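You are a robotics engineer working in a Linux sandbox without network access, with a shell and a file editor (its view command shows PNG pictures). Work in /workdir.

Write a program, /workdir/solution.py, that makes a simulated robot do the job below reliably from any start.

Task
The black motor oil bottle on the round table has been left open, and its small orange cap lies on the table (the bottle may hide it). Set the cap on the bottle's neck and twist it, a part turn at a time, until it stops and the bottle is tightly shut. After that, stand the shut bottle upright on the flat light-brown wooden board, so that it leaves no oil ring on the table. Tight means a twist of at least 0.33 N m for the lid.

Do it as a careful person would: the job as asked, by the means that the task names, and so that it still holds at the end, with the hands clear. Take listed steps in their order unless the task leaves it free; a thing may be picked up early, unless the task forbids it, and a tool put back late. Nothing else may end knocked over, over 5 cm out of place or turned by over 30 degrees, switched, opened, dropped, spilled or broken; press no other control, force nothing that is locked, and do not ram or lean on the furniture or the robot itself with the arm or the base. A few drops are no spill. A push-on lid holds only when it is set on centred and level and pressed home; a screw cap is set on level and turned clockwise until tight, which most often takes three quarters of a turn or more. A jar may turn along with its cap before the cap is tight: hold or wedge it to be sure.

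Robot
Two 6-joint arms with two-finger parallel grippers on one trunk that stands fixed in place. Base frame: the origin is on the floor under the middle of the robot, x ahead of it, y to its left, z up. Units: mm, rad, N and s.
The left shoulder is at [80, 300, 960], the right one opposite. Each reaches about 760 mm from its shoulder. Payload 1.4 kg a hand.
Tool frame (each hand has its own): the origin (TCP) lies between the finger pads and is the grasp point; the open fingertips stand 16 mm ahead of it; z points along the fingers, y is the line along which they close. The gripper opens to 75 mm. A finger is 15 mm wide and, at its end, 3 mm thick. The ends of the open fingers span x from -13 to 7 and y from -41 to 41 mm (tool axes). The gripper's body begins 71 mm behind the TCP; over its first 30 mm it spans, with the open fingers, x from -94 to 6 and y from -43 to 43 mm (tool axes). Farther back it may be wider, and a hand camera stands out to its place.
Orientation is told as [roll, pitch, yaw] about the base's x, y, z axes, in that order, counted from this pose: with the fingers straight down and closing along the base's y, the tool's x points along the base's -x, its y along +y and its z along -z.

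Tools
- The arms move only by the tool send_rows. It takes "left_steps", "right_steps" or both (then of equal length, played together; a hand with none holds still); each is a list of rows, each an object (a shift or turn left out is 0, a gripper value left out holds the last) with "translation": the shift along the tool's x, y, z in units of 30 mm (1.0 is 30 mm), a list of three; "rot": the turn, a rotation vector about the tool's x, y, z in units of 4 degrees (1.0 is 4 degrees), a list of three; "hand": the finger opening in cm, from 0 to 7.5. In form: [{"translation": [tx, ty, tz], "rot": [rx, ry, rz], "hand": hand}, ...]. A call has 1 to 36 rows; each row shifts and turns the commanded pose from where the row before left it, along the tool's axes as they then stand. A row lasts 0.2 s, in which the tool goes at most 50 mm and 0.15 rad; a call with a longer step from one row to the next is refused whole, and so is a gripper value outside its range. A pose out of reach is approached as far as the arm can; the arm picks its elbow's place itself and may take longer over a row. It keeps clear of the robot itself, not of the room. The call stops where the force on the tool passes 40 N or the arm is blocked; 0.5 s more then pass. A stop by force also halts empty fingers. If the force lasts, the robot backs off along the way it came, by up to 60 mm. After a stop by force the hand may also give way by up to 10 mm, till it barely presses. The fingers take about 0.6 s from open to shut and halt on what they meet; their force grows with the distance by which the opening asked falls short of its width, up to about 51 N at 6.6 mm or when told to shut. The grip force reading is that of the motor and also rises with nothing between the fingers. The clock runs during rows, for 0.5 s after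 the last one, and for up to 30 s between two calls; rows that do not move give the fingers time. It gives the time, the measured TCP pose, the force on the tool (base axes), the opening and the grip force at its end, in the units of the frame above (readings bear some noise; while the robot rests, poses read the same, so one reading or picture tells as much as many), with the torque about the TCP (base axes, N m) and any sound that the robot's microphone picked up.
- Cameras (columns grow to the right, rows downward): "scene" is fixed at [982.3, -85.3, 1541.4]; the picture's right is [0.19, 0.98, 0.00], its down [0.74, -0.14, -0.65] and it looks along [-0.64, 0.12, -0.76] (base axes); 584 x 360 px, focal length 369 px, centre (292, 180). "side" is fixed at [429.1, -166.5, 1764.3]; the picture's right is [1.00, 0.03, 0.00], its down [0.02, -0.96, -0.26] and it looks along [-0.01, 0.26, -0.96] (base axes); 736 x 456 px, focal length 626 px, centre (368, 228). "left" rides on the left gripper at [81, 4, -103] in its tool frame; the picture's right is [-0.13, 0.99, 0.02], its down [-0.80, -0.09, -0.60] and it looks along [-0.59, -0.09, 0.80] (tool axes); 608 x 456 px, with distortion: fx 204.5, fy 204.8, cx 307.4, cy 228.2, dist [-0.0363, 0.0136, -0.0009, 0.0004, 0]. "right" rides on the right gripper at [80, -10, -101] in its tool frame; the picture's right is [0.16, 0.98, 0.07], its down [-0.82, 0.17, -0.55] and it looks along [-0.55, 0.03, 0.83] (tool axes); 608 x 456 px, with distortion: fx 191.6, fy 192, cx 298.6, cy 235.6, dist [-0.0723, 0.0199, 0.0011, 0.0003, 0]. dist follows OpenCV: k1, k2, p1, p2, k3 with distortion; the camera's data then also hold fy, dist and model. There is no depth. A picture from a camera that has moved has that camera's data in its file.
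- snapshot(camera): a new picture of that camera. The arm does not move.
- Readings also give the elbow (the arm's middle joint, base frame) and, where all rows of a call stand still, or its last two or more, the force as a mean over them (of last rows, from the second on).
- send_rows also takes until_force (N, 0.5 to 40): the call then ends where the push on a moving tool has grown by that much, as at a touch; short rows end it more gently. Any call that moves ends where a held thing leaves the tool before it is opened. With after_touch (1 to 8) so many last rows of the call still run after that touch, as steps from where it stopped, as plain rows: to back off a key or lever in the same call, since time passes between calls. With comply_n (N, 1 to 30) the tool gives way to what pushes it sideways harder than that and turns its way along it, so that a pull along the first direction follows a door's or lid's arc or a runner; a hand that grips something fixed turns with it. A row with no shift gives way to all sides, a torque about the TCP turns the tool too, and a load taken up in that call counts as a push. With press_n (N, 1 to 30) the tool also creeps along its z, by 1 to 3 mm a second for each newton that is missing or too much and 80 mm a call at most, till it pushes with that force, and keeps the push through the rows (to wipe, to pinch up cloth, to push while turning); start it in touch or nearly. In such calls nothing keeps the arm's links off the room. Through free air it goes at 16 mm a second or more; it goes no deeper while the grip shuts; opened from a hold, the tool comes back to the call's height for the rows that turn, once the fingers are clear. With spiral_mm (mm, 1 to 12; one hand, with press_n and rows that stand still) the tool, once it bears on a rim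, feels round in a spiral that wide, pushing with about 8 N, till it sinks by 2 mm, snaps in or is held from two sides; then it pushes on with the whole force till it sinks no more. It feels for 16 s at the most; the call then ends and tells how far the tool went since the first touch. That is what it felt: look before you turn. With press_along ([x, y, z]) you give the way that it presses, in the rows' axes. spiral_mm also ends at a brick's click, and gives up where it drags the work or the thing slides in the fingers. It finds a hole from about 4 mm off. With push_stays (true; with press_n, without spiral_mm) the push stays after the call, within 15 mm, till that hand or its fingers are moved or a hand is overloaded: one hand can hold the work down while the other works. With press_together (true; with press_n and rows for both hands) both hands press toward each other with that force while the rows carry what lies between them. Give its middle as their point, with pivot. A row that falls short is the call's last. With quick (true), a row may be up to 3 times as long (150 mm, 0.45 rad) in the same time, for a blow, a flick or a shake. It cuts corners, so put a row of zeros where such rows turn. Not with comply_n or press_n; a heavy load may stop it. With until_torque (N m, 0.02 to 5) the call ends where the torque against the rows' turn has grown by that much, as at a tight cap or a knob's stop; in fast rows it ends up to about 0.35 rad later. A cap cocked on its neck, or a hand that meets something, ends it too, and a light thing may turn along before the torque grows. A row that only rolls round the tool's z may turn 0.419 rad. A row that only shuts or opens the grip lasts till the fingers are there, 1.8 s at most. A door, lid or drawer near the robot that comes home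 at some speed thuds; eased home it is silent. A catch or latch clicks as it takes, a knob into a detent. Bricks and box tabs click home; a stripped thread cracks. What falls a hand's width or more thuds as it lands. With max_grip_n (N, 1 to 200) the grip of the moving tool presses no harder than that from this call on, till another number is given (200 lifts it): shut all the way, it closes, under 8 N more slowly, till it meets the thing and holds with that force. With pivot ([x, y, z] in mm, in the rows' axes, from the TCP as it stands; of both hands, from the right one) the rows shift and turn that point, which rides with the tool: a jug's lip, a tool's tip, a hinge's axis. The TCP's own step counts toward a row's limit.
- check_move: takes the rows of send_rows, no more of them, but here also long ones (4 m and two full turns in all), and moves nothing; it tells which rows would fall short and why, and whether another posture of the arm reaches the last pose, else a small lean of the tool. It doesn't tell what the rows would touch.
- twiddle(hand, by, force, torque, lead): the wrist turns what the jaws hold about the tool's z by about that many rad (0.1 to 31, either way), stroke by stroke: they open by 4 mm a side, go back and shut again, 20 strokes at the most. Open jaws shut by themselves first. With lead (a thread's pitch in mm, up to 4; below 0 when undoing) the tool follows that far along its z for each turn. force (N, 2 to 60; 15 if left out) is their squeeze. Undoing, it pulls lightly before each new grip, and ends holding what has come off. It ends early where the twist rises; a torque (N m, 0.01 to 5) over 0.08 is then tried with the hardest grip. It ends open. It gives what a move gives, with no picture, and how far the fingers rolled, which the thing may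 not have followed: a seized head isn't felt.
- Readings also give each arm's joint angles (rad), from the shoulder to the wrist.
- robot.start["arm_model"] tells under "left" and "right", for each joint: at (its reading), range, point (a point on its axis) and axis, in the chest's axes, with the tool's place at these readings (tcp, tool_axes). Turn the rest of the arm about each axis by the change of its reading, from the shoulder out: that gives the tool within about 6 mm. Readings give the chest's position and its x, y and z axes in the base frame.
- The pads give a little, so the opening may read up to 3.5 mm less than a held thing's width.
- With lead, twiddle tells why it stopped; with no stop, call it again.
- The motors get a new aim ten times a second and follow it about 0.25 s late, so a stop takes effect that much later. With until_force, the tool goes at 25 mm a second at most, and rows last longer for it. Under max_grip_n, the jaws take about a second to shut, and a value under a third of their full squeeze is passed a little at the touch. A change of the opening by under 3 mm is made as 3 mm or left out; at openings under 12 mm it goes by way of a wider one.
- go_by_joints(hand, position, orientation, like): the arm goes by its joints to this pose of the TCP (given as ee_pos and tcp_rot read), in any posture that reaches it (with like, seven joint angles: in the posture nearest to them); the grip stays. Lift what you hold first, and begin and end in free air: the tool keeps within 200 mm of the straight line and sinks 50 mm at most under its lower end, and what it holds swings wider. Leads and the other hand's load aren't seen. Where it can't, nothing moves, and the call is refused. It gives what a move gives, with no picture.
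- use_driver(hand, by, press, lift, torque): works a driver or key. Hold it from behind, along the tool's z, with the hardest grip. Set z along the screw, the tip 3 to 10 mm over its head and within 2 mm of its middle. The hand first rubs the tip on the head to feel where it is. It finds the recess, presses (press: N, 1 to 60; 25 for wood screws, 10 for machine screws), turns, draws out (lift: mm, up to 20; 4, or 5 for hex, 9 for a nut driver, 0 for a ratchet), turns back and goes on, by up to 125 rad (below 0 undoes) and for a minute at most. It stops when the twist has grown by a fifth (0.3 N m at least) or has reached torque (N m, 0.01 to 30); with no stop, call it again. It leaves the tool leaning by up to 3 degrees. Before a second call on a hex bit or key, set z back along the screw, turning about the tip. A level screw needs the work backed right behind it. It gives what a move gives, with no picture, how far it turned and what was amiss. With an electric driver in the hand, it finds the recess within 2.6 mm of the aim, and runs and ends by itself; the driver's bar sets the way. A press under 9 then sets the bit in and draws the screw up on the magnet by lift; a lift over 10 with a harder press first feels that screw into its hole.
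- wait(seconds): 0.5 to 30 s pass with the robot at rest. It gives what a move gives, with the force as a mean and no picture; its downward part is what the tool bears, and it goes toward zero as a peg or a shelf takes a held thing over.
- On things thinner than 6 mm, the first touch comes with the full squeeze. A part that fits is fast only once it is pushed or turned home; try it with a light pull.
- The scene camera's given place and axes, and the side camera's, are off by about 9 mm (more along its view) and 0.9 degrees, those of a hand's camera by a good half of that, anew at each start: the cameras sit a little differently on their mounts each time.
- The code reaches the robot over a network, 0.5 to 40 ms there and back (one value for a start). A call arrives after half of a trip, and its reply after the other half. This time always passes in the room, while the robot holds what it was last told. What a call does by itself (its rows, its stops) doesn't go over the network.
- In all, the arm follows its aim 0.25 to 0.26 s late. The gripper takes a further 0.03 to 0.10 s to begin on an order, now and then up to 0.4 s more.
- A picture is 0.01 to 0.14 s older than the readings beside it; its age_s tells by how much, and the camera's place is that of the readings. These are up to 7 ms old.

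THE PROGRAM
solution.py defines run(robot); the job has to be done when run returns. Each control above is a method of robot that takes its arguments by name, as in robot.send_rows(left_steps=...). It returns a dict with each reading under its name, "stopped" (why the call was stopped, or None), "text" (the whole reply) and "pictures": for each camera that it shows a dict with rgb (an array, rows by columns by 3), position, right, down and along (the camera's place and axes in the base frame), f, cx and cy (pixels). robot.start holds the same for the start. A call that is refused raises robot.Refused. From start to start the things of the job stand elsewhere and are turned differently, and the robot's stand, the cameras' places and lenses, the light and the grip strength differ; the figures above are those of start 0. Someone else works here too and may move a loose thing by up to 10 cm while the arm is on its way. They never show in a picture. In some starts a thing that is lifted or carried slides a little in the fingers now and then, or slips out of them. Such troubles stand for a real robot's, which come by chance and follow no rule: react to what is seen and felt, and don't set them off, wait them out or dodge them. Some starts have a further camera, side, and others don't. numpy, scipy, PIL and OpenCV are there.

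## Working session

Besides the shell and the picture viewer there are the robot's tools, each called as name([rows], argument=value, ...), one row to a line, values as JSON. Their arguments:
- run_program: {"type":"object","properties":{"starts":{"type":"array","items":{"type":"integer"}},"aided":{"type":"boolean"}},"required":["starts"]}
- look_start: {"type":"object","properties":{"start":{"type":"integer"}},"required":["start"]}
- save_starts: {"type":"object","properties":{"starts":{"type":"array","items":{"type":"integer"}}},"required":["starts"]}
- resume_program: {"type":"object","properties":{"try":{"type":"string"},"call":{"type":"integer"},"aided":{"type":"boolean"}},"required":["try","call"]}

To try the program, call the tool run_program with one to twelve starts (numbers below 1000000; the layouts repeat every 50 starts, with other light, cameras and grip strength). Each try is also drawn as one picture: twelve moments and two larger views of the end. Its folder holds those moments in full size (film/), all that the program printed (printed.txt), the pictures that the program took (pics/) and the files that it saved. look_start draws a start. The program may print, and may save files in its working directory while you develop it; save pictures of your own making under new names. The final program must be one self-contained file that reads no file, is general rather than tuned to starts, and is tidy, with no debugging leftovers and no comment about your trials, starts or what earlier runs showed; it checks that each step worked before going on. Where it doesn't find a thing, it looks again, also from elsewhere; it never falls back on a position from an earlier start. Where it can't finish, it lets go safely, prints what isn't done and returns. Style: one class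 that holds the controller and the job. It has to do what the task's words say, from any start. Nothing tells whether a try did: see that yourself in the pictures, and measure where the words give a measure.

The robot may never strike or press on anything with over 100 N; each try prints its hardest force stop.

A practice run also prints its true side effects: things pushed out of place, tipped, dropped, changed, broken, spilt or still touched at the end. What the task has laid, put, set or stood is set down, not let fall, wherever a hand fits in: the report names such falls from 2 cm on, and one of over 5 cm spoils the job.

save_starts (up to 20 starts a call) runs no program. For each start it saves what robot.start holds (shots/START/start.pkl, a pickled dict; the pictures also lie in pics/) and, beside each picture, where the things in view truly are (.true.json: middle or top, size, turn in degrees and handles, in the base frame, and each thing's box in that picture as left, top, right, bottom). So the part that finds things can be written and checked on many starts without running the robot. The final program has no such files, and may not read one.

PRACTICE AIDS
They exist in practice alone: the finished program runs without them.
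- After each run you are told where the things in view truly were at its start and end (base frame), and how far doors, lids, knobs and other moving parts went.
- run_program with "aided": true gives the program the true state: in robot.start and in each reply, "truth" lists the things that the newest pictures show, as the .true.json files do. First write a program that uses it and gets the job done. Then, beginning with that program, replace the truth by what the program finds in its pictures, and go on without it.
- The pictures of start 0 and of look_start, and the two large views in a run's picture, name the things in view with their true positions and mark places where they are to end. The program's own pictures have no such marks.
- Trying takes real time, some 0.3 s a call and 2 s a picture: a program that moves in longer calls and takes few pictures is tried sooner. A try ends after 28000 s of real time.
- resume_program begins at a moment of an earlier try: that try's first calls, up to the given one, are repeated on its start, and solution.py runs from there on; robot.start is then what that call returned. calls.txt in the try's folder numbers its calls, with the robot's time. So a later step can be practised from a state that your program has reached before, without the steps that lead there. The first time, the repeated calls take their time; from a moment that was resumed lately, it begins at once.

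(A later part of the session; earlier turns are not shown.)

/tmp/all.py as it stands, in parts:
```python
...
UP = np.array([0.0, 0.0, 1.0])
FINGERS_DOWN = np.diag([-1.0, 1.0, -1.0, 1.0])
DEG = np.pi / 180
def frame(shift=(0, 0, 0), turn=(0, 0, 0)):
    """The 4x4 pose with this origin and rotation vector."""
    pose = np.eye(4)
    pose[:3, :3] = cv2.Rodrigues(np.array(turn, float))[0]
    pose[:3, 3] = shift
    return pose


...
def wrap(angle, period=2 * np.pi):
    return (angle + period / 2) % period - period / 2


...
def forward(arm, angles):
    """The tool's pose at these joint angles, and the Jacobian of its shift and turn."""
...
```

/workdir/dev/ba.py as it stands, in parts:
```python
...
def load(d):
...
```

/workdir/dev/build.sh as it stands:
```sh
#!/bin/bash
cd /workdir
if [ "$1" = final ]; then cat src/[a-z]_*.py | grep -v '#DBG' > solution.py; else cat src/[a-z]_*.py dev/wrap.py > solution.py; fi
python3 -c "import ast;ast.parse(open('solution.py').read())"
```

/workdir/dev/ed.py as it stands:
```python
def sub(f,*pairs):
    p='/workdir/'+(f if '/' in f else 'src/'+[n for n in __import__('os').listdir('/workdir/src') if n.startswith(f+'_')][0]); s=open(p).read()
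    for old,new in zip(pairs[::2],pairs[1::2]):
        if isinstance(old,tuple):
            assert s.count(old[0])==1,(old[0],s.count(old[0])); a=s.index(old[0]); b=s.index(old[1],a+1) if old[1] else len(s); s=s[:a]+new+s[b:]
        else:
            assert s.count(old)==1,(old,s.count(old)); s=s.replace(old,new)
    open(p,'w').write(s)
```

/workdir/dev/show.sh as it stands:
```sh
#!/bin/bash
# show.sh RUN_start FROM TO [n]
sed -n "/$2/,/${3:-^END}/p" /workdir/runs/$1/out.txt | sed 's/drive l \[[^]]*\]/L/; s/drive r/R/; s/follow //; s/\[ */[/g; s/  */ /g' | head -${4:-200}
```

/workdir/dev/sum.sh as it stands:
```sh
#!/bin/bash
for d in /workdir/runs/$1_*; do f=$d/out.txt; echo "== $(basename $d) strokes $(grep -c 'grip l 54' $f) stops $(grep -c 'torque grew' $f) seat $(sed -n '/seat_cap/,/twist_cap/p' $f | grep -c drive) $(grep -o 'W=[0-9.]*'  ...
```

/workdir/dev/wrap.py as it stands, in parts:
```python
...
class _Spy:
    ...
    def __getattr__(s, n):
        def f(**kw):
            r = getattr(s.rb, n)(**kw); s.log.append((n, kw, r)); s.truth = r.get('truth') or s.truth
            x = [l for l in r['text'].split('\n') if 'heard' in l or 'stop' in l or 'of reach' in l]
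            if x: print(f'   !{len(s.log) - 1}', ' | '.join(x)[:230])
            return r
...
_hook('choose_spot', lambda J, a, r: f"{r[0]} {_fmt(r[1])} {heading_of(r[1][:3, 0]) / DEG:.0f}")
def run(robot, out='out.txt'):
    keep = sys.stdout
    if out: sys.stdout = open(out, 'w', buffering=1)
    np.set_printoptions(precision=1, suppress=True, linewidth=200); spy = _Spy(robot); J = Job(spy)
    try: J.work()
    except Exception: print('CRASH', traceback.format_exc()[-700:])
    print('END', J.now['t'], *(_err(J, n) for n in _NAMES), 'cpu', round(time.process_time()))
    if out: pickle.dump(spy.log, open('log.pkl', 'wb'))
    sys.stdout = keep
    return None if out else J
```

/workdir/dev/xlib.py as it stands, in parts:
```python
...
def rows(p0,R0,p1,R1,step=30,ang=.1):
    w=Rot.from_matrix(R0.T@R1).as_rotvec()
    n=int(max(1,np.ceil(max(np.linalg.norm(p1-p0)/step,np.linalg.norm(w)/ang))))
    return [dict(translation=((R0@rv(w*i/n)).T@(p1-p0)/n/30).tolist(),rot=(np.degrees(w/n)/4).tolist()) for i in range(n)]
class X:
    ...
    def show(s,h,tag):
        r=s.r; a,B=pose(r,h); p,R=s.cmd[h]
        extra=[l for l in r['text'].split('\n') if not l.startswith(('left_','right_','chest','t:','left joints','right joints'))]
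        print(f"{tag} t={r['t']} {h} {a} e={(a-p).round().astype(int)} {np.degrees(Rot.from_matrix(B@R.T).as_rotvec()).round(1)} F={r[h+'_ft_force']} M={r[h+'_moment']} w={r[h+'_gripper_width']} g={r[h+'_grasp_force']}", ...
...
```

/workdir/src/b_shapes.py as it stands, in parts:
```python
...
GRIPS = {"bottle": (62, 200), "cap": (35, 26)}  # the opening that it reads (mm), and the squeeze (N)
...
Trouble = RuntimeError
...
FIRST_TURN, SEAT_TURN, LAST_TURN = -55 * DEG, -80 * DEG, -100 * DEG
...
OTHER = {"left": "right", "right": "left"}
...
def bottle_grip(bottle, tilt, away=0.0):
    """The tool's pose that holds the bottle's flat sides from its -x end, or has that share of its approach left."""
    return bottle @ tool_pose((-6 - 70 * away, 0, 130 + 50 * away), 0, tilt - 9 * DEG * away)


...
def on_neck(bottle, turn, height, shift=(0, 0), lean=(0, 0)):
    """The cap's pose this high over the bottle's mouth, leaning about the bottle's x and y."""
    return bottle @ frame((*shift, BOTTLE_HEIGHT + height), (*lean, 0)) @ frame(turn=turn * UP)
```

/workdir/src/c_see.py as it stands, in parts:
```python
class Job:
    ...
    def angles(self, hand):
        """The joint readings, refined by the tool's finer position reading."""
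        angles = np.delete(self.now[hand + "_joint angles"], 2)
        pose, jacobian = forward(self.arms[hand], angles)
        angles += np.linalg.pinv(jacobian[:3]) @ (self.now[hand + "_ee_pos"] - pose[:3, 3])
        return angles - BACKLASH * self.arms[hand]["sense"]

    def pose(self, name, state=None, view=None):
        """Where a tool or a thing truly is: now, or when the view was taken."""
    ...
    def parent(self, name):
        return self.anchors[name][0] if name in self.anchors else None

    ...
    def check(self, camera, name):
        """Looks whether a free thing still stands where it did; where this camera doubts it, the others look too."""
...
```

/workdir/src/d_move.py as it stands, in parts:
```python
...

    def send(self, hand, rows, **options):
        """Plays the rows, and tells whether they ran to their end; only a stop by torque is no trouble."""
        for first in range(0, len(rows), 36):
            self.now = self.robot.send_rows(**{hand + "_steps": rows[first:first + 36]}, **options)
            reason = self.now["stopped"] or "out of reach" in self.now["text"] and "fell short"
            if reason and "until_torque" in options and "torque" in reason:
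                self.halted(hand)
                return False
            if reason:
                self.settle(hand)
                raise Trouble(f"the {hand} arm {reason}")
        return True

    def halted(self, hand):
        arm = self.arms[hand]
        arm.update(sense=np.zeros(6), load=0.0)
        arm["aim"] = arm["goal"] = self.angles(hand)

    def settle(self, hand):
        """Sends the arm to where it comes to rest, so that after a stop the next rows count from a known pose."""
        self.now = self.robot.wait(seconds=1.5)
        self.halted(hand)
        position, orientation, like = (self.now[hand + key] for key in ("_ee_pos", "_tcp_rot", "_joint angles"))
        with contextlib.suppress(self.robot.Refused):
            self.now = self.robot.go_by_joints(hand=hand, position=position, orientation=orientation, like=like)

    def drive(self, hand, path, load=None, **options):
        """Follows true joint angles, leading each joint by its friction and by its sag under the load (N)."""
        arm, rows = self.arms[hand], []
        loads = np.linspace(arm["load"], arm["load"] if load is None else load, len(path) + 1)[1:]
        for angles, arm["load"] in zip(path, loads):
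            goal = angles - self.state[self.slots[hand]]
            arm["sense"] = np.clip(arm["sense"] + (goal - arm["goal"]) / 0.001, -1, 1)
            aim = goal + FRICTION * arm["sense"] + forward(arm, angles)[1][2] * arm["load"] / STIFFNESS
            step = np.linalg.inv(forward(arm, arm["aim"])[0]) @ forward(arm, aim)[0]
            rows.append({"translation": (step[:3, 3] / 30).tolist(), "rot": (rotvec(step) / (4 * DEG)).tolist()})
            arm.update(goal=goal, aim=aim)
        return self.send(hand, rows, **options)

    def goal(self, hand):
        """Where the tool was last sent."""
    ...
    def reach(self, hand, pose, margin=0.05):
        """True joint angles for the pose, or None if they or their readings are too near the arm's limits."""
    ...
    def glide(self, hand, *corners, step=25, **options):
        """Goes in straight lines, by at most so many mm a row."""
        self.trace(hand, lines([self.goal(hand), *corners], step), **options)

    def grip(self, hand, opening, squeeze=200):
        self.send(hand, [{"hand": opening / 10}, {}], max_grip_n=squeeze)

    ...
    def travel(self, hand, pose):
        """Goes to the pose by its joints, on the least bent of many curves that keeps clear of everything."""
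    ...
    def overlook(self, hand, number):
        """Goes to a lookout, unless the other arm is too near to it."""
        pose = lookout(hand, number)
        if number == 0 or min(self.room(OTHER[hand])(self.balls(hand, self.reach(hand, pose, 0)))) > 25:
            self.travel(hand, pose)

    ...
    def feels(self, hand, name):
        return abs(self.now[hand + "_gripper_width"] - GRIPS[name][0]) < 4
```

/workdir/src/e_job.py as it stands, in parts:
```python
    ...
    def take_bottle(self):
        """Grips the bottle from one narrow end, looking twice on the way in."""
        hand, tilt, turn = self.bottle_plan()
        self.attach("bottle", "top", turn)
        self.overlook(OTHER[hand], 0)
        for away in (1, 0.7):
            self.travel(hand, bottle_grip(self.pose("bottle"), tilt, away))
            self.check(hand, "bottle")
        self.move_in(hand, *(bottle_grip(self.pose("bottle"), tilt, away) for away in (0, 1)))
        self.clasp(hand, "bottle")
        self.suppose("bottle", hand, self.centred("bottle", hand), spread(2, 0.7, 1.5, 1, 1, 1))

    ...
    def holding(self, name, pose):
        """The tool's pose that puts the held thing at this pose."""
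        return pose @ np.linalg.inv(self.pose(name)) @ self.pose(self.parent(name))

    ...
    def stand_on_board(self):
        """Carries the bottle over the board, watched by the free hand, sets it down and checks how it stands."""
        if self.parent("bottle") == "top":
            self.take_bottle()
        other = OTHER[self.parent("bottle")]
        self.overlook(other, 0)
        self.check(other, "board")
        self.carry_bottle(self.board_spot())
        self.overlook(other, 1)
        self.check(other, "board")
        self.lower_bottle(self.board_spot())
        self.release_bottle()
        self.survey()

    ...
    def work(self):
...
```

```bash
cd /workdir/dev; python3 - <<'E'
from ed import sub
sub('d',
('    def send(self','    def drive(self'),
'''    def send(self, hand, rows, **options):
        """Plays the rows, and tells whether they ran to their end; only a stop by torque is no trouble."""
        for first in range(0, len(rows), 36):
            try:
                self.now = self.robot.send_rows(**{hand + "_steps": rows[first:first + 36]}, **options)
                reason = self.now["stopped"] or "out of reach" in self.now["text"] and "fell short"
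            except self.robot.Refused as refusal:
                reason = f"was refused: {refusal}"
            if reason:
                self.settle(hand)
                if "until_torque" in options and "torque grew" in reason:
                    return False
                raise Trouble(f"the {hand} arm {reason}")
        return True

    def settle(self, stopped):
        """Commands both arms outright after a stop, so that their next rows count from known poses."""
        self.now = self.robot.wait(seconds=1)
        for hand in (stopped, OTHER[stopped]):
            arm = self.arms[hand]
            if hand == stopped or not arm["load"]:
                arm.update(sense=np.zeros(6), load=0.0)
                arm["aim"] = arm["goal"] = self.angles(hand)
            aim = forward(arm, arm["aim"])[0] @ FINGERS_DOWN
            with contextlib.suppress(self.robot.Refused):
                self.now = self.robot.go_by_joints(
                    hand=hand, position=aim[:3, 3].tolist(), like=self.now[hand + "_joint angles"],
                    orientation=Rotation.from_matrix(aim[:3, :3]).as_euler("xyz").tolist())

''')
sub('dev/wrap.py',"            r = getattr(s.rb, n)(**kw); s.log","            try: r = getattr(s.rb, n)(**kw)\n            except s.Refused as e: print('   Error refused', n, str(e)[:150]); raise\n            s.log")
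E
python3 - <<'E'
import pickle
L=pickle.load(open('/workdir/runs/025_start31/log.pkl','rb'))
print({r.get('stopped') for n,k,r in L})
E
./build.sh
```

```text
{None, 'stopped in row 10 (right hand): the held thing left the tool; the commanded pose is now the measured one', 'stopped in row 6 (left hand): the torque grew by the amount asked; the commanded pose is now the measured one', 'stopped in row 3 (right hand): the held thing left the tool; the commanded pose is now the measured one', 'stopped in row 3 (left hand): the torque grew by the amount asked; the commanded pose is now the measured one'}
```

run_program(starts=[31,33,35,36,38,39,1001,2002,3003,4004], aided=true)

```text
start 31: the program ran to its end; ended at 334 s after 157 calls; force stops 0; side effects: none; picture: runs/026_start31/film.png
truly, at the start (base frame, mm): motor oil bottle middle [472.0, 97.0, 847.0], turned 46.0 degrees; teak step middle [542.0, -87.0, 748.0], turned 40.0 degrees; rag bundle middle [676.0, 303.0, 819.0]; rag box middle [684.0, 255.0, 796.0], turned -90.0 degrees; lid middle [572.0, 76.0, 747.0], turned -52.0 degrees; trash bag roll middle [689.0, 209.0, 808.0], turned -90.0 degrees; service leaflet middle [735.0, -233.0, 736.0], its own corners [[669.0, -130.0, 736.0], [616.0, -260.0, 736.0], [801.0, -335.0, 736.0], [854.0, -206.0, 736.0]], 100% lying open; chuck key middle [710.0, -126.0, 744.0], turned 150.0 degrees; red caulk gun trigger middle [731.0, -92.0, 766.0], turned to -0.0 degrees (shut 0.0, open 24.0); red caulk gun rod middle [699.0, 22.0, 766.0], slid to -0.0 (shut 0.0, open 160.0)
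truly, at the end (base frame, mm): motor oil bottle middle [543.0, -85.0, 872.0], turned 41.0 degrees; teak step middle [542.0, -87.0, 748.0], turned 40.0 degrees; lid middle [543.0, -85.0, 976.0], turned 25.0 degrees; rag bundle middle [676.0, 303.0, 819.0]; rag box middle [684.0, 255.0, 796.0], turned -90.0 degrees
truly, parts that move: red caulk gun trigger turns from 0 (shut) to 24 (open) degrees: -0 at the start, -0 to -0 on the way, -0 at the end; red caulk gun rod slides from 0 (shut) to 160 (open) mm: -0 at the start, -0 to 0.8 on the way, 0.8 at the end

start 33: the program ran to its end; ended at 363 s after 173 calls; force stops 0; side effects: none; picture: runs/026_start33/film.png
truly, at the start (base frame, mm): motor oil bottle middle [503.0, 121.0, 836.0], turned 114.0 degrees; teak step middle [612.0, -36.0, 737.0], turned 48.0 degrees; rag bundle middle [688.0, 369.0, 807.0]; lid middle [618.0, 130.0, 735.0], turned -55.0 degrees; rag box middle [705.0, 323.0, 788.0], turned -82.0 degrees; trash bag roll middle [717.0, 274.0, 802.0], turned -82.0 degrees; red caulk gun rod middle [752.0, 94.0, 754.0], slid to -0.0 (shut 0.0, open 160.0)
truly, at the end (base frame, mm): motor oil bottle middle [608.0, -35.0, 861.0], turned -133.0 degrees; teak step middle [612.0, -36.0, 737.0], turned 48.0 degrees; lid middle [608.0, -35.0, 965.0], turned 25.0 degrees; rag bundle middle [688.0, 369.0, 807.0]
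truly, parts that move: red caulk gun rod slides from 0 (shut) to 160 (open) mm: -0 at the start, -0 to 0.3 on the way, 0.3 at the end; red caulk gun trigger turns from 0 (shut) to 24 (open) degrees: -0 at the start, -0 to -0 on the way, -0 at the end

start 35: the program ran to its end; ended at 332 s after 155 calls; force stops 0; side effects: none; picture: runs/026_start35/film.png
truly, at the start (base frame, mm): motor oil bottle middle [456.0, -8.0, 835.0], turned -10.0 degrees; teak step middle [582.0, -87.0, 736.0], turned 46.0 degrees; rag bundle middle [673.0, 315.0, 807.0]; rag box middle [686.0, 268.0, 784.0], turned -84.0 degrees; lid middle [594.0, 95.0, 735.0], turned -96.0 degrees; trash bag roll middle [695.0, 223.0, 796.0], turned -84.0 degrees; chuck key middle [754.0, -108.0, 732.0], turned 156.0 degrees; service leaflet middle [790.0, -211.0, 724.0], its own corners [[713.0, -116.0, 724.0], [674.0, -251.0, 724.0], [867.0, -306.0, 724.0], [905.0, -171.0, 724.0]], 100% lying open; red caulk gun rod middle [726.0, 38.0, 754.0], slid to -0.0 (shut 0.0, open 160.0)
truly, at the end (base frame, mm): motor oil bottle middle [586.0, -84.0, 860.0], turned 46.0 degrees; teak step middle [582.0, -87.0, 736.0], turned 46.0 degrees; lid middle [586.0, -84.0, 965.0], turned -12.0 degrees; rag bundle middle [673.0, 315.0, 807.0]; rag box middle [686.0, 268.0, 784.0], turned -84.0 degrees
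truly, parts that move: red caulk gun rod slides from 0 (shut) to 160 (open) mm: -0 at the start, -0 to -0 on the way, -0 at the end; red caulk gun trigger turns from 0 (shut) to 24 (open) degrees: -0 at the start, -0 to -0 on the way, -0 at the end

start 36: the program ran to its end; ended at 357 s after 168 calls; force stops 0; side effects: none; picture: runs/026_start36/film.png
truly, at the start (base frame, mm): motor oil bottle middle [501.0, 52.0, 847.0], turned -51.0 degrees; teak step middle [582.0, -86.0, 748.0], turned 41.0 degrees; rag bundle middle [707.0, 307.0, 819.0]; lid middle [593.0, 83.0, 746.0], turned -90.0 degrees; rag box middle [716.0, 259.0, 796.0], turned -89.0 degrees; trash bag roll middle [722.0, 213.0, 808.0], turned -89.0 degrees; service leaflet middle [778.0, -227.0, 736.0], its own corners [[709.0, -126.0, 736.0], [659.0, -257.0, 736.0], [846.0, -328.0, 736.0], [896.0, -197.0, 736.0]], 100% lying open; chuck key middle [751.0, -121.0, 743.0], turned 151.0 degrees; red caulk gun trigger middle [771.0, -86.0, 765.0], turned to -0.0 degrees (shut 0.0, open 24.0)
truly, at the end (base frame, mm): motor oil bottle middle [582.0, -88.0, 872.0], turned 41.0 degrees; teak step middle [582.0, -86.0, 748.0], turned 41.0 degrees; lid middle [582.0, -88.0, 976.0], turned -11.0 degrees; rag bundle middle [707.0, 307.0, 819.0]
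truly, parts that move: red caulk gun trigger turns from 0 (shut) to 24 (open) degrees: -0 at the start, -0 to -0 on the way, -0 at the end; red caulk gun rod slides from 0 (shut) to 160 (open) mm: -0 at the start, -0 to -0 on the way, 0 at the end

start 38: the program ran to its end; ended at 333 s after 154 calls; force stops 0; side effects: none; picture: runs/026_start38/film.png
truly, at the start (base frame, mm): motor oil bottle middle [472.0, 189.0, 834.0], turned -103.0 degrees; teak step middle [584.0, -34.0, 735.0], turned 51.0 degrees; rag bundle middle [634.0, 374.0, 806.0]; lid middle [562.0, 141.0, 733.0], turned -60.0 degrees; rag box middle [655.0, 329.0, 788.0], turned -79.0 degrees; trash bag roll middle [670.0, 280.0, 802.0], turned -79.0 degrees; red caulk gun rod middle [716.0, 104.0, 752.0], slid to -0.0 (shut 0.0, open 160.0)
truly, at the end (base frame, mm): motor oil bottle middle [586.0, -35.0, 859.0], turned -129.0 degrees; teak step middle [584.0, -34.0, 735.0], turned 51.0 degrees; lid middle [586.0, -35.0, 963.0], turned 23.0 degrees; rag bundle middle [634.0, 374.0, 806.0]; rag box middle [655.0, 329.0, 788.0], turned -79.0 degrees; trash bag roll middle [670.0, 280.0, 802.0], turned -79.0 degrees
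truly, parts that move: red caulk gun rod slides from 0 (shut) to 160 (open) mm: -0 at the start, -0 to -0 on the way, -0 at the end; red caulk gun trigger turns from 0 (shut) to 24 (open) degrees: -0 at the start, -0 to -0 on the way, -0 at the end

start 39: the program ran to its end; ended at 350 s after 168 calls; force stops 0; side effects: none; picture: runs/026_start39/film.png
truly, at the start (base frame, mm): motor oil bottle middle [494.0, 86.0, 841.0], turned 53.0 degrees; teak step middle [611.0, -81.0, 742.0], turned 44.0 degrees; rag bundle middle [715.0, 318.0, 813.0]; lid middle [631.0, 89.0, 741.0], turned -60.0 degrees; rag box middle [726.0, 271.0, 788.0], turned -86.0 degrees; trash bag roll middle [734.0, 226.0, 800.0], turned -86.0 degrees
truly, at the end (base frame, mm): motor oil bottle middle [609.0, -78.0, 866.0], turned 44.0 degrees; teak step middle [611.0, -81.0, 742.0], turned 44.0 degrees; lid middle [609.0, -78.0, 970.0], turned 19.0 degrees; rag bundle middle [715.0, 318.0, 813.0]
truly, parts that move: red caulk gun rod slides from 0 (shut) to 160 (open) mm: -0 at the start, -0 to 0.2 on the way, 0.2 at the end; red caulk gun trigger turns from 0 (shut) to 24 (open) degrees: -0 at the start, -0 to -0 on the way, -0 at the end

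start 1001: the program ran to its end; ended at 316 s after 147 calls; force stops 0; side effects: none; picture: runs/026_start1001/film.png
truly, at the start (base frame, mm): motor oil bottle middle [492.0, 33.0, 836.0], turned -160.0 degrees; teak step middle [611.0, -46.0, 737.0], turned 46.0 degrees; lid middle [625.0, 140.0, 735.0], turned -95.0 degrees; rag bundle middle [702.0, 356.0, 807.0]; rag box middle [714.0, 309.0, 784.0], turned -84.0 degrees; trash bag roll middle [724.0, 265.0, 796.0], turned -84.0 degrees; red caulk gun rod middle [755.0, 79.0, 754.0], slid to -0.0 (shut 0.0, open 160.0)
truly, at the end (base frame, mm): motor oil bottle middle [608.0, -47.0, 861.0], turned -135.0 degrees; teak step middle [611.0, -46.0, 737.0], turned 46.0 degrees; lid middle [608.0, -47.0, 965.0], turned -18.0 degrees; rag bundle middle [702.0, 356.0, 807.0]
truly, parts that move: red caulk gun rod slides from 0 (shut) to 160 (open) mm: -0 at the start, -0 to -0 on the way, -0 at the end; red caulk gun trigger turns from 0 (shut) to 24 (open) degrees: -0 at the start, -0 to -0 on the way, -0 at the end

start 2002: the program ran to its end; ended at 369 s after 178 calls; force stops 0; side effects: none; picture: runs/026_start2002/film.png
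truly, at the start (base frame, mm): motor oil bottle middle [549.0, 144.0, 849.0], turned -13.0 degrees; teak step middle [604.0, -86.0, 750.0], turned 40.0 degrees; lid middle [637.0, 96.0, 748.0], turned -6.0 degrees; rag bundle middle [732.0, 304.0, 821.0]; rag box middle [744.0, 257.0, 804.0], turned -90.0 degrees; trash bag roll middle [749.0, 205.0, 818.0], turned -90.0 degrees; service leaflet middle [797.0, -231.0, 738.0], its own corners [[731.0, -128.0, 738.0], [679.0, -258.0, 738.0], [864.0, -333.0, 738.0], [916.0, -203.0, 738.0]], 100% lying open; chuck key middle [772.0, -124.0, 745.0], turned 150.0 degrees
truly, at the end (base frame, mm): motor oil bottle middle [603.0, -86.0, 874.0], turned 40.0 degrees; teak step middle [604.0, -86.0, 750.0], turned 40.0 degrees; lid middle [603.0, -86.0, 978.0], turned 69.0 degrees
truly, parts that move: red caulk gun rod slides from 0 (shut) to 160 (open) mm: -0 at the start, -0 to -0 on the way, -0 at the end; red caulk gun trigger turns from 0 (shut) to 24 (open) degrees: -0 at the start, -0 to -0 on the way, -0 at the end

start 3003: the program ran to its end; ended at 387 s after 179 calls; force stops 0; side effects: none; picture: runs/026_start3003/film.png
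truly, at the start (base frame, mm): motor oil bottle middle [479.0, 160.0, 843.0], turned -71.0 degrees; teak step middle [616.0, -27.0, 744.0], turned 47.0 degrees; lid middle [616.0, 140.0, 742.0], turned -66.0 degrees; rag bundle middle [698.0, 377.0, 814.0]; rag box middle [714.0, 331.0, 795.0], turned -83.0 degrees; trash bag roll middle [724.0, 283.0, 808.0], turned -83.0 degrees; red caulk gun rod middle [758.0, 101.0, 761.0], slid to -0.0 (shut 0.0, open 160.0)
truly, at the end (base frame, mm): motor oil bottle middle [618.0, -27.0, 868.0], turned -132.0 degrees; teak step middle [616.0, -27.0, 744.0], turned 47.0 degrees; lid middle [618.0, -27.0, 972.0], turned 14.0 degrees; rag bundle middle [698.0, 377.0, 814.0]
truly, parts that move: red caulk gun rod slides from 0 (shut) to 160 (open) mm: -0 at the start, -0 to 0.1 on the way, 0.1 at the end; red caulk gun trigger turns from 0 (shut) to 24 (open) degrees: -0 at the start, -0 to -0 on the way, -0 at the end

start 4004: the program ran to its end; ended at 562 s after 252 calls; force stops 0; side effects: none; picture: runs/026_start4004/film.png
truly, at the start (base frame, mm): motor oil bottle middle [409.0, 108.0, 831.0], turned -12.0 degrees; teak step middle [533.0, -28.0, 732.0], turned 51.0 degrees; rag bundle middle [588.0, 382.0, 802.0]; trash bag roll middle [617.0, 293.0, 789.0], turned -79.0 degrees; rag box middle [604.0, 336.0, 777.0], turned -79.0 degrees; lid middle [520.0, 135.0, 730.0], turned -93.0 degrees; red caulk gun rod middle [665.0, 110.0, 749.0], slid to -0.0 (shut 0.0, open 160.0); service leaflet middle [751.0, -132.0, 719.0], its own corners [[666.0, -45.0, 720.0], [639.0, -182.0, 720.0], [836.0, -220.0, 719.0], [862.0, -82.0, 719.0]], 100% lying open; chuck key middle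 [706.0, -33.0, 727.0], turned 161.0 degrees
truly, at the end (base frame, mm): motor oil bottle middle [543.0, -13.0, 856.0], turned 31.0 degrees; teak step middle [533.0, -28.0, 732.0], turned 51.0 degrees; rag bundle middle [588.0, 382.0, 802.0]; lid middle [543.0, -13.0, 960.0], turned -28.0 degrees; trash bag roll middle [617.0, 293.0, 789.0], turned -79.0 degrees; rag box middle [604.0, 336.0, 777.0], turned -79.0 degrees
truly, parts that move: red caulk gun rod slides from 0 (shut) to 160 (open) mm: -0 at the start, -0 to 0.1 on the way, 0.1 at the end; red caulk gun trigger turns from 0 (shut) to 24 (open) degrees: -0 at the start, -0 to -0 on the way, -0 at the end
```

```bash
cd /workdir/dev; ./sum.sh 026 | grep -v '^The bottle' | sed 's/; the commanded.*//; s/^END \([0-9.]*\).*/\1/'; ./show.sh 026_start31 seat_cap twist_cap 30 | sed 's/Mz=[^ ]* //; s/W=.*//; s/cap@//; s/bottle@//; s/mouth/m/' | cut -c1-125
```

```text
== 026_start1001 strokes 9 stops 2 seat 14 W=5.5
315.6
== 026_start2002 strokes 9 stops 2 seat 14 W=5.6
368.9
== 026_start3003 strokes 9 stops 2 seat 14 W=5.5
Trouble: the right arm stopped in row 11 (right hand): the held thing left the tool
387.4
== 026_start31 strokes 9 stops 2 seat 16 W=5.4
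333.6
== 026_start33 strokes 9 stops 2 seat 14 W=5.6
362.6
== 026_start35 strokes 9 stops 2 seat 15 W=5.3
331.6
== 026_start36 strokes 9 stops 2 seat 14 W=5.5
357.2
== 026_start38 strokes 9 stops 2 seat 14 W=5.7
333.3
== 026_start39 strokes 9 stops 2 seat 15 W=5.4
Trouble: the board has moved.
350.0
== 026_start4004 strokes 9 stops 2 seat 12 W=5.2
Trouble: the left arm stopped in row 1 (left hand): the held thing left the tool
Trouble: the right arm stopped in row 16 (right hand): the held thing left the tool
Trouble: the left arm stopped in row 15 (left hand): the held thing left the tool
561.5
#39 t=81 seat_cap
 40 L d[0.2 -0.1 -2.6] m[0.2 0.1 22.4]ax[-0. -0.5] [431 -1 984]y-51t1 e[9 3 3]
 41 le cap 0.95 [431 -1 984]y-51t1 e[6 3 1] m[-1.8 1.4 19.9]ax[-1. -0.6]
 41 le bottle 0.92 [437 -1 847]y30t0 e[5 1 0]+0 m[-5.6 3.4 13.5]ax[-1. -0.6]
 42 L d[-1.2 -0.3 -1.2] m[-1.1 0.6 23.8]ax[-0.1 -0.5] [436 0 994]y-95t1 e[6 2 0]
 43 le cap 0.92 [436 0 994]y-95t1 e[7 3 0] m[0.3 1. 23.9]ax[-0.2 -0.6]
 43 le bottle 0.91 [437 -1 847]y30t0 e[6 1 0]+0 m[-1.5 1.2 24.2]ax[-0.2 -0.7]
 44 L d[-0.8 -0.6 -4.1] m[-5.9 0.2 5.9]ax[-5.8 -0.4] [432 -4 975]y-76t5 e[6 2 1]
 45 le cap 0.96 [432 -4 975]y-76t5 e[6 1 1] m[-6.9 -0.9 5.7]ax[-6.3 -0.5]
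 45 le bottle 0.80 [437 -1 847]y30t0 e[5 0 0]+0 m[-6.1 0.4 5.5]ax[-6.3 -0.2]
 46 L d[-2.7 -0.2 0.3] m[-6.6 -0.1 -1.7]ax[-5.8 -0.2] [432 -6 969]y-76t5 e[6 2 -1] 
 47 L d[-3.2 -7.8 1.1] m[-5.1 1.7 -1. ]ax[-5.2 0.8] [432 -4 969]y-76t4 e[7 3 0] 
 48 L d[-8.9 1.4 0.8] m[-1.6 -3.7 -1.5]ax[-4.7 -1.1] [438 -7 969]y-76t4 e[7 2 -1] 
 49 L d[-0.3 -11.4 1.2] m[0.6 0.5 -0.8]ax[-5.1 1.6] [437 -2 969]y-77t4 e[7 3 0] 
 50 L d[-12.5 7. -0.1] m[0.2 1.2 -2.5]ax[-4.8 -2. ] [438 -2 968]y-76t4 e[6 2 -1] 
 51 L d[-1. -12.6 -0.5] m[1.4 1.8 -2.4]ax[-5. 1.4] [437 0 967]y-77t4 e[7 3 0] 
 52 L d[-14.6 7.5 -1.1] m[0.6 0.2 -3.6]ax[-4.3 -2.7] [438 -2 967]y-77t4 e[7 1 -1] 
 53 L d[-1.1 -0. 1.5] m[-0.2 0.7 -4.5]ax[-0.6 -0.4] [439 -1 966]y-76t1 e[5 1 -1] 
 54 L d[-1.4 -0.9 -0.3] m[-1. -0.1 -16.2]ax[0. -0.4] [438 -2 954]y-75t0 e[6 2 -1] 
 55 le cap 0.94 [438 -2 954]y-75t0 e[6 3 0] m[0.5 0.6 -15.8]ax[0.1 0.4]
 56 L d[-0.5 -0.5 0.2] m[-0.2 0.6 -15.7]ax[0.1 0.4] [438 -2 954]y-75t0 e[6 3 0] 
 57 L d[-0.7 -0.7 -0.6] m[-0.2 0.6 -16.4]ax[0.1 0.3] [438 -2 954]y-94t0 e[6 3 -1] 
 58 L d[0.1 -0.7 1. ] m[-0.5 0. -15.4]ax[0.1 0.3] [438 -2 954]y-94t0 e[6 2 0]
 59 grip l 54 -> 54.5 g=0.0
 60 L d[-0.8 -1.6 0.1] m[-0. 0. -18.]ax[-0. 0.] [438 -2 954]y-94t0 e[6 2 -2]
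 61 le cap 0.95 [438 -2 954]y-94t0 e[6 3 0] m[0. 0. -15.6]ax[-0.2 0.2]
 61 le bottle 0.91 [438 -2 847]y30t0 e[5 1 0]+1 m[-0.1 0.1 -15.3]ax[-0.1 0.1]
#61 t=130 twist_cap
```

```bash
cd /workdir/dev; cat > s.sh <<'E'
#!/bin/bash
/workdir/dev/show.sh "$@" | sed 's/W=.*//; s/cap@//; s/bottle@//; s/mouth\[-\?0\.[0-9]* -\?0\.[0-9]* -1[^]]*\]ax\[[^]]*\]//; s/mouth/m/; s/Mz=[^ ]* //; s/; the commanded.*//' | cut -c1-125
E
chmod +x s.sh; ./s.sh 026_start4004 take_cap twist_cap 150 | grep -vE 'find (table|board)|^ [0-9]+ [LR] (\[[^]]*\] )?d\[[^]]*\] *$' | head -90; echo; ./s.sh 026_start39 stand_on_board survey 20;  grep -A1 -E 'grip l 25|torque' ../runs/026_start35/out.txt | grep -o 'cap@[^e]*' | tr '\n' ' '
```

```text
#74 t=168 take_cap
 75 grip l 54 -> 54.0 g=0.0
 77 le cap 0.78 [520 135 730]y-93t0 e[-12 13 6] 
 79 le cap 0.90 [520 135 730]y-93t0 e[-13 13 6] 
 81 grip l 25 -> 34.7 g=21.6
 82 L d[-0.8 0. -1.9] [491 145 796]y-94t0 e[-13 13 8]
 82 choose_spot 0 [406 50 725] 20
#82 t=186 seat_cap
 83 L d[-0.8 0. -0.3] m[-0.8 0.4 24.7]ax[0. -0.2] [416 39 978]y-109t0 e[-11 11 7]
 84 le cap 0.81 [416 39 978]y-109t0 e[-11 10 7] m[-1.5 0.1 24.2]ax[-0.7 -0.7]
 84 le bottle 0.84 [407 41 831]y19t0 e[-8 9 5]+1 m[8.2 -3.5 25. ]ax[-0.6 -1.1]
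 85 L d[-0.1 0.4 0.3] m[0.2 0.5 25.3]ax[-0.5 -0. ] [408 41 977]y-157t2 e[-11 11 7]
 86 le cap 0.91 [408 41 977]y-157t2 e[-10 10 7] m[1.1 0.1 24.9]ax[-0.3 -0.2]
 86 le bottle 0.85 [407 41 831]y19t0 e[-9 10 5]+1 m[0.3 -0.1 24.3]ax[-0.8 -0.2]
 87 L d[1.4 0.1 -0.2] m[-3.6 -0.5 9.8]ax[-6.2 -0.2] [403 39 961]y-138t7 e[-9 10 8]
 88 le cap 0.87 [403 39 961]y-138t7 e[-10 10 7] m[-4.3 -0.3 9. ]ax[-5.9 -4. ]
 88 le bottle 0.72 [407 41 831]y19t0 e[-8 9 6]+1 m[-3.9 1.3 9. ]ax[-5.7 -3.7]
 89 L d[-0.4 0.4 1.5] m[-4.2 -0.9 -0.6]ax[-6.3 -0.6] [403 36 952]y-138t6 e[-9 11 7] 
 90 L d[-2.5 -4.6 1.4] m[-2.1 2.9 -0.5]ax[-5.7 0.4] [404 41 952]y-139t5 e[-10 11 7] 
 91 L d[-6.7 4.2 -0. ] m[0.7 -0.6 -2.6]ax[-5.3 -0.7] [409 37 951]y-138t5 e[-10 10 6] 
 92 L d[-0.5 1.9 -5.7] m[0.8 1.4 -11.8]ax[-0.1 -1.3] [409 39 941]y-138t3 e[-9 11 7] 
 93 L d[-2.4 1.1 -0.1] m[-1.3 0.6 -15.9]ax[0.2 -0.8] [409 40 938]y-138t0 e[-11 9 5] 
 94 le cap 0.81 [409 40 938]y-138t0 e[-10 10 5] 
 95 L d[0.7 0.9 0.6] m[1. 1.6 -15.4]ax[0.3 -0.7] [409 40 938]y-138t0 e[-10 11 6] 
 96 L d[0.1 0.6 -0.1] m[0.7 1.4 -16. ]ax[-0.2 -0.6] [409 40 938]y-158t0 e[-10 11 5] 
 97 L d[0.7 0.3 1.2] m[1.5 1.5 -14.8]ax[-0.4 -0.5] [409 40 938]y-158t0 e[-9 11 7]
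 98 grip l 54 -> 53.6 g=0.1
 99 L d[-0.6 0.2 0.4]  [409 40 938]y-158t0 e[-10 9 3]
 100 le cap 0.92 [409 40 938]y-158t0 e[-11 11 6] 
 100 le bottle 0.81 [408 40 831]y19t0 e[-9 11 6]+1 
#100 t=223 twist_cap

#125 t=258 stand_on_board
 126 L d[-2. 0.6 0.1]  [496 1 945]y4t0 e[4 0 1]
 127 le board 0.86 board@[611 -81 742]y44t0 e[3 8 -1]+10 
Trouble: the board has moved.
#127 t=266 free_hands
 128 grip l 75 -> 74.6 g=0.0
 128 L d[-1.9 0.5 0.1]  [496 1 945]y4t0 e[4 0 1]
#128 t=267 survey
#136 t=272 stand_on_board
 137 L d[2. 0.9 1.5]  [496 1 945]y4t0 e[4 -1 1]
 138 le board 0.66 board@[611 -81 742]y44t0 e[4 -2 -4]+0 
#138 t=287 carry_bottle [615 -83 751]
 139 L d[2.1 1. 1.9]  [496 1 945]y4t0 e[4 -1 1]
 140 R [497 -6 905] d[-0. 0.8 1. ] [494 0 885]y29t1 e[6 -1 3]+1 
 143 look_at_load [494 0 885]y29t1 e[5 -1 0]+0
 144 R [498 -6 908] d[-0.3 0.3 1.2] [495 0 889]y29t1 e[5 -2 0]+1 
 145 R [614 -87 908] d[0.2 1.7 9. ] [613 -75 899]y44t1 e[3 -6 -3]+0 
 146 L d[-0.5 -0.5 0.3]  [611 -76 1003]y19t1 e[2 -6 -2]
 147 le board 0.90 board@[611 -81 742]y44t0 e[4 -2 -4]+0 
#147 t=302 lower_bottle [615 -83 751]
cap@[559 108 796]y-96t1  cap@[462  -6 943]y-136t0  cap@[462  -7 942]y-180t0  cap@[462  -7 941]y136t0  cap@[462  -7 941]y92t0  cap@[462  -7 940]y47t0  cap@[462  -8 940]y2t0  cap@[462  -8 940]y-16t0  cap@[462  -8 940]y-16t0  cap@[462  -8 940]y-18t0  
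```

```bash
cd /workdir/dev; ./s.sh 026_start4004 '#12 ' END 450 | grep -vE 'find (table|board)|^ [0-9]+ [LR] (\[[^]]*\] )?d\[[^]]*\] *$' | grep -B5 -A1 '^ !' | head -80;  ./s.sh 026_start4004 'lower_bottle .5[23]' END 450 | tail -25; python3 replay.py 026_start39 127 138
```

```text
 20 grip l 52 -> 61.9 g=57.5
 20 choose_spot 0 [400 50 725] 20
#20 t=54 carry_bottle [400 50 725]
 22 L d[13.2 -10.3 26. ] [401 109 831]y-21t0 e[11 -3 57]+11 
 25 look_at_load [401 109 831]y-21t0 e[11 -2 58]+11
 !26 stopped in row 1 (left hand): the held thing left the tool
Trouble: the left arm stopped in row 1 (left hand): the held thing left the tool
--
 141 le cap 0.91 [408 40 935]y-22t0 e[-10 13 8] 
 141 le bottle 0.82 [408 41 831]y19t0 e[-10 11 6]+1 
 142 L d[1.4 -0.2 1. ]  [408 40 935]y-22t0 e[-10 13 7]
 143 grip l 25 -> 34.8 g=22.7
 144 L d[-0.3 0.3 -0.7]  [408 41 935]y-22t0 e[-10 12 7] 
 !145 stopped in row 7 (left hand): the torque grew by the amount asked
 148 L d[-0.1 -0.1 -0.4]  [408 40 935]y-39t0 e[-10 13 7]
--
 152 le cap 0.90 [408 40 935]y-39t0 e[-10 13 6] 
 152 le bottle 0.79 [408 40 831]y19t0 e[-10 12 6]+1 
 153 L d[-0.4 0.1 -0.4]  [408 40 935]y-39t0 e[-10 13 7]
 154 grip l 25 -> 34.6 g=21.6
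 155 L d[-0.5 -0.3 -0.7]  [408 40 935]y-39t0 e[-10 13 7] 
 !156 stopped in row 3 (left hand): the torque grew by the amount asked
 159 L d[0. -0.2 0.4]  [408 40 935]y-40t0 e[-10 13 7]
--
#164 t=354 stand_on_board
 165 L d[-0.7 -0.9 -0.4]  [408 40 935]y-40t0 e[-10 13 7]
 166 le board 0.81 board@[533 -28 732]y51t0 e[-8 14 5]+1 
#166 t=359 carry_bottle [525 -14 749]
 167 L d[-0.7 -0.6 -0.6]  [408 40 935]y-40t0 e[-10 13 7]
 !168 stopped in row 16 (right hand): the held thing left the tool
Trouble: the right arm stopped in row 16 (right hand): the held thing left the tool
--
 190 le bottle 0.89 [396 31 831]y20t0 e[-11 11 5]+0 
 191 L d[-0.4 0.3 -2. ]  [396 31 935]y-40t0 e[-10 11 5]
 192 grip l 52 -> 61.9 g=57.7
 194 ri board 0.93 board@[533 -28 732]y51t0 e[-8 13 4]+1 
#194 t=428 carry_bottle [538 1 748]
 !196 stopped in row 15 (left hand): the held thing left the tool
Trouble: the left arm stopped in row 15 (left hand): the held thing left the tool
#230 t=510 lower_bottle [537 2 749]
 233 look_at_load [546 -15 882]y31t1 e[-8 13 6]+1
 234 L d[-0.1 -2.4 4.9]  [545 -13 962]y-28t1 e[-7 13 6] 
 235 L d[-1.8 -0.9 -0.5]  [544 -12 960]y-28t0 e[-7 13 5]
#235 t=515 release_bottle
 236 R [350 -290 1025] d[-0.4 0.3 -1. ] 
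 237 grip l 75 -> 74.9 g=0.0
 238 L d[0.7 0.9 -0.5]  [543 -13 960]y-28t0 e[-9 14 5]
 239 le bottle 0.89 [543 -13 856]y31t0 e[-5 13 8]+1 
#239 t=521 survey
 241 L d[2.4 2.7 0.6]  [543 -13 960]y-28t0 e[-6 14 7]
 242 R [350 -290 1025] d[-0.1 -0.8 -1.3] 
 247 L d[-0.4 2. 1. ]  [543 -13 960]y-28t0 e[-6 14 7]
 248 R [420 -200 1025] d[0.3 -1.5 -0.9] 
 250 find bottle True [0.91, 0.69, 0.94, 0.81, 0.91, 0.92] [543 -13 856]y31t0 e[-8 14 6]+1
 250 find table True [0.77, 0.7, 0.78, 0.7, 0.6, 0.84] 
 250 find board True [0.88, 0.95, 0.83, 0.97, 0.9, 0.9] board@[533 -28 732]y51t0 e[-8 13 4]+1
 250 find cap True [1.0, 0.86, 0.93] [543 -13 960]y-28t0 e[-8 14 7]
#250 t=540 withdraw
 251 L d[0.7 -0.7 1.2]  [543 -13 960]y-28t0 e[-8 14 7]
 252 R [350 -290 1025] d[0.5 0.1 0.1] 
The bottle is tightly shut and stands on the board.
END 561.5 [543 -13 856]y31t0 e[-8 14 5]+1 [543 -13 960]y-28t0 e[-8 14 7] board@[533 -28 732]y51t0 e[-8 13 4]+1 cpu 99
```

View /workdir/dev/m.png

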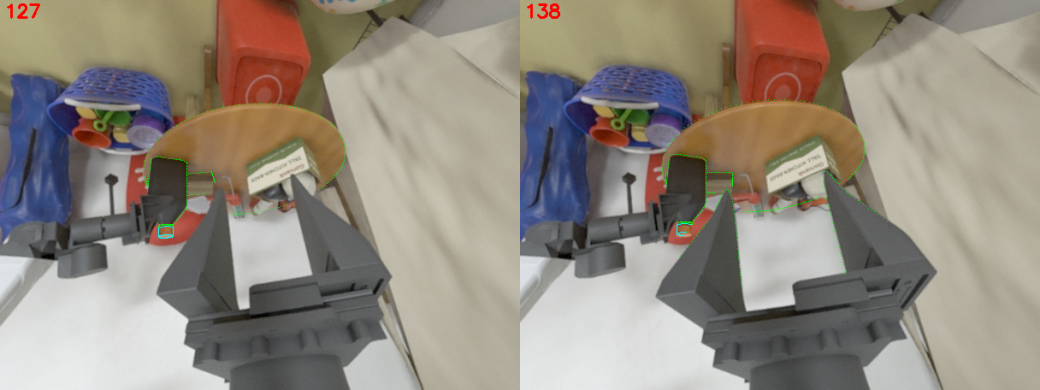

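```bash
cd /workdir/dev; python3 - <<'E'
from ed import sub
sub('d','''        return self.send(hand, rows, **options)

    def goal''','''        finished = self.send(hand, rows, **options)
        for name in GRIPS:
            if self.parent(name) == hand and not self.feels(hand, name):
                raise Trouble(f"the {name} has slipped out")
        return finished

    def goal''')
sub('e','''        self.overlook(other, 0)
        self.check(other, "board")
''','''        self.overlook(other, 0)
        self.check("scene", "board")
''',
'looking twice on the way in','looking at it again and again on the way in',
'''        for away in (1, 0.7):
            self.travel(hand, bottle_grip(self.pose("bottle"), tilt, away))
            self.check(hand, "bottle")
''','''        for away, above in ((1, 80), (1, 0), (0.7, 0)):
            stop = frame(above * UP) @ bottle_grip(self.pose("bottle"), tilt - above / 4 * DEG, away)
            if not above or self.reach(hand, stop, 0) is not None:
                self.travel(hand, stop)
                self.check(hand, "bottle")
''')
sub('dev/wrap.py','def run(robot, out','''_SCEN = {}
def _inject(J, sc):
    def once(name, fn, nth=1, pre=True):
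        f = getattr(J, name); c = [0]
        def g(*a, **k):
            c[0] += 1; me = c[0] == nth or nth == 0
            if me and pre: print('INJECT', name); fn()
            r = f(*a, **k)
            if me and not pre: print('INJECT after', name); fn()
            return r
        setattr(J, name, g)
    def shift(n, x, y): p, b = J.anchors[n]; J.anchors[n] = p, frame((x, y, 0)) @ b
    def boom(): raise Trouble('injected')
    if 'noside' in sc: J.robot.start['pictures'].pop('side', None)
    if 'bottle' in sc: once('survey', lambda: shift('bottle', *sc['bottle']), pre=False)
    if 'cap' in sc: once('take_cap', lambda: shift('cap', *sc['cap']))
    if 'board' in sc: once('board_spot', lambda: shift('board', *sc['board']))
    if 'drop' in sc:
        def drop(): J.glide('left', frame(-45 * UP) @ J.goal('left')); J.grip('left', 45); J.grip('left', 25); J.glide('left', frame(20 * UP) @ J.goal('left'))
        once('take_cap', drop, pre=False)
    if 'tilt' in sc:
        def tilt(): J.cap_tilt += 8 * DEG; boom()
        once('look_at_neck', tilt, 3)
    if 'twist' in sc: once('stroke', boom, 3)
    if 'rim' in sc:
        def rim(): J.glide('left', J.holding('cap', on_neck(J.pose('bottle'), SEAT_TURN, -1, (sc['rim'], 0))), step=3); J.grip('left', 50); J.glide('left', frame(40 * UP) @ J.goal('left'))
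        once('look_at_neck', rim, 3, pre=False)
    if 'giveup' in sc: globals()['ATTEMPTS'] = 2; once(sc['giveup'], boom, 0)
def run(robot, out''',
"    try: J.work()","    key = [tuple(map(int, t['centre'][:2])) for t in spy.truth or [] if t['name'] == 'teak step']\n    if key and key[0] in _SCEN: _inject(J, _SCEN[key[0]])\n    try: J.work()")
sub('dev/build.sh','dev/wrap.py >','dev/wrap.py dev/scen.py >')
sub('dev/sum.sh','^Trouble|','^Trouble|^INJ|')
E
cat > scen.py <<'E'
_SCEN.update({(611,-46): dict(noside=1, bottle=(50,60), twist=1),   # 1
 (612,-6): dict(noside=1, cap=(-30,55), board=(-30,-70)),  # 6
 (548,-81): dict(noside=1, drop=1),  # 7
 (539,-147): dict(noside=1, tilt=1),  # 8
 (614,-27): dict(noside=1, rim=-4),  # 10
 (599,16): dict(giveup='seat_cap'),  # 11
 (542,-36): dict(giveup='lower_bottle'),  # 15
})
E
./build.sh
```

```text
(no output)
```

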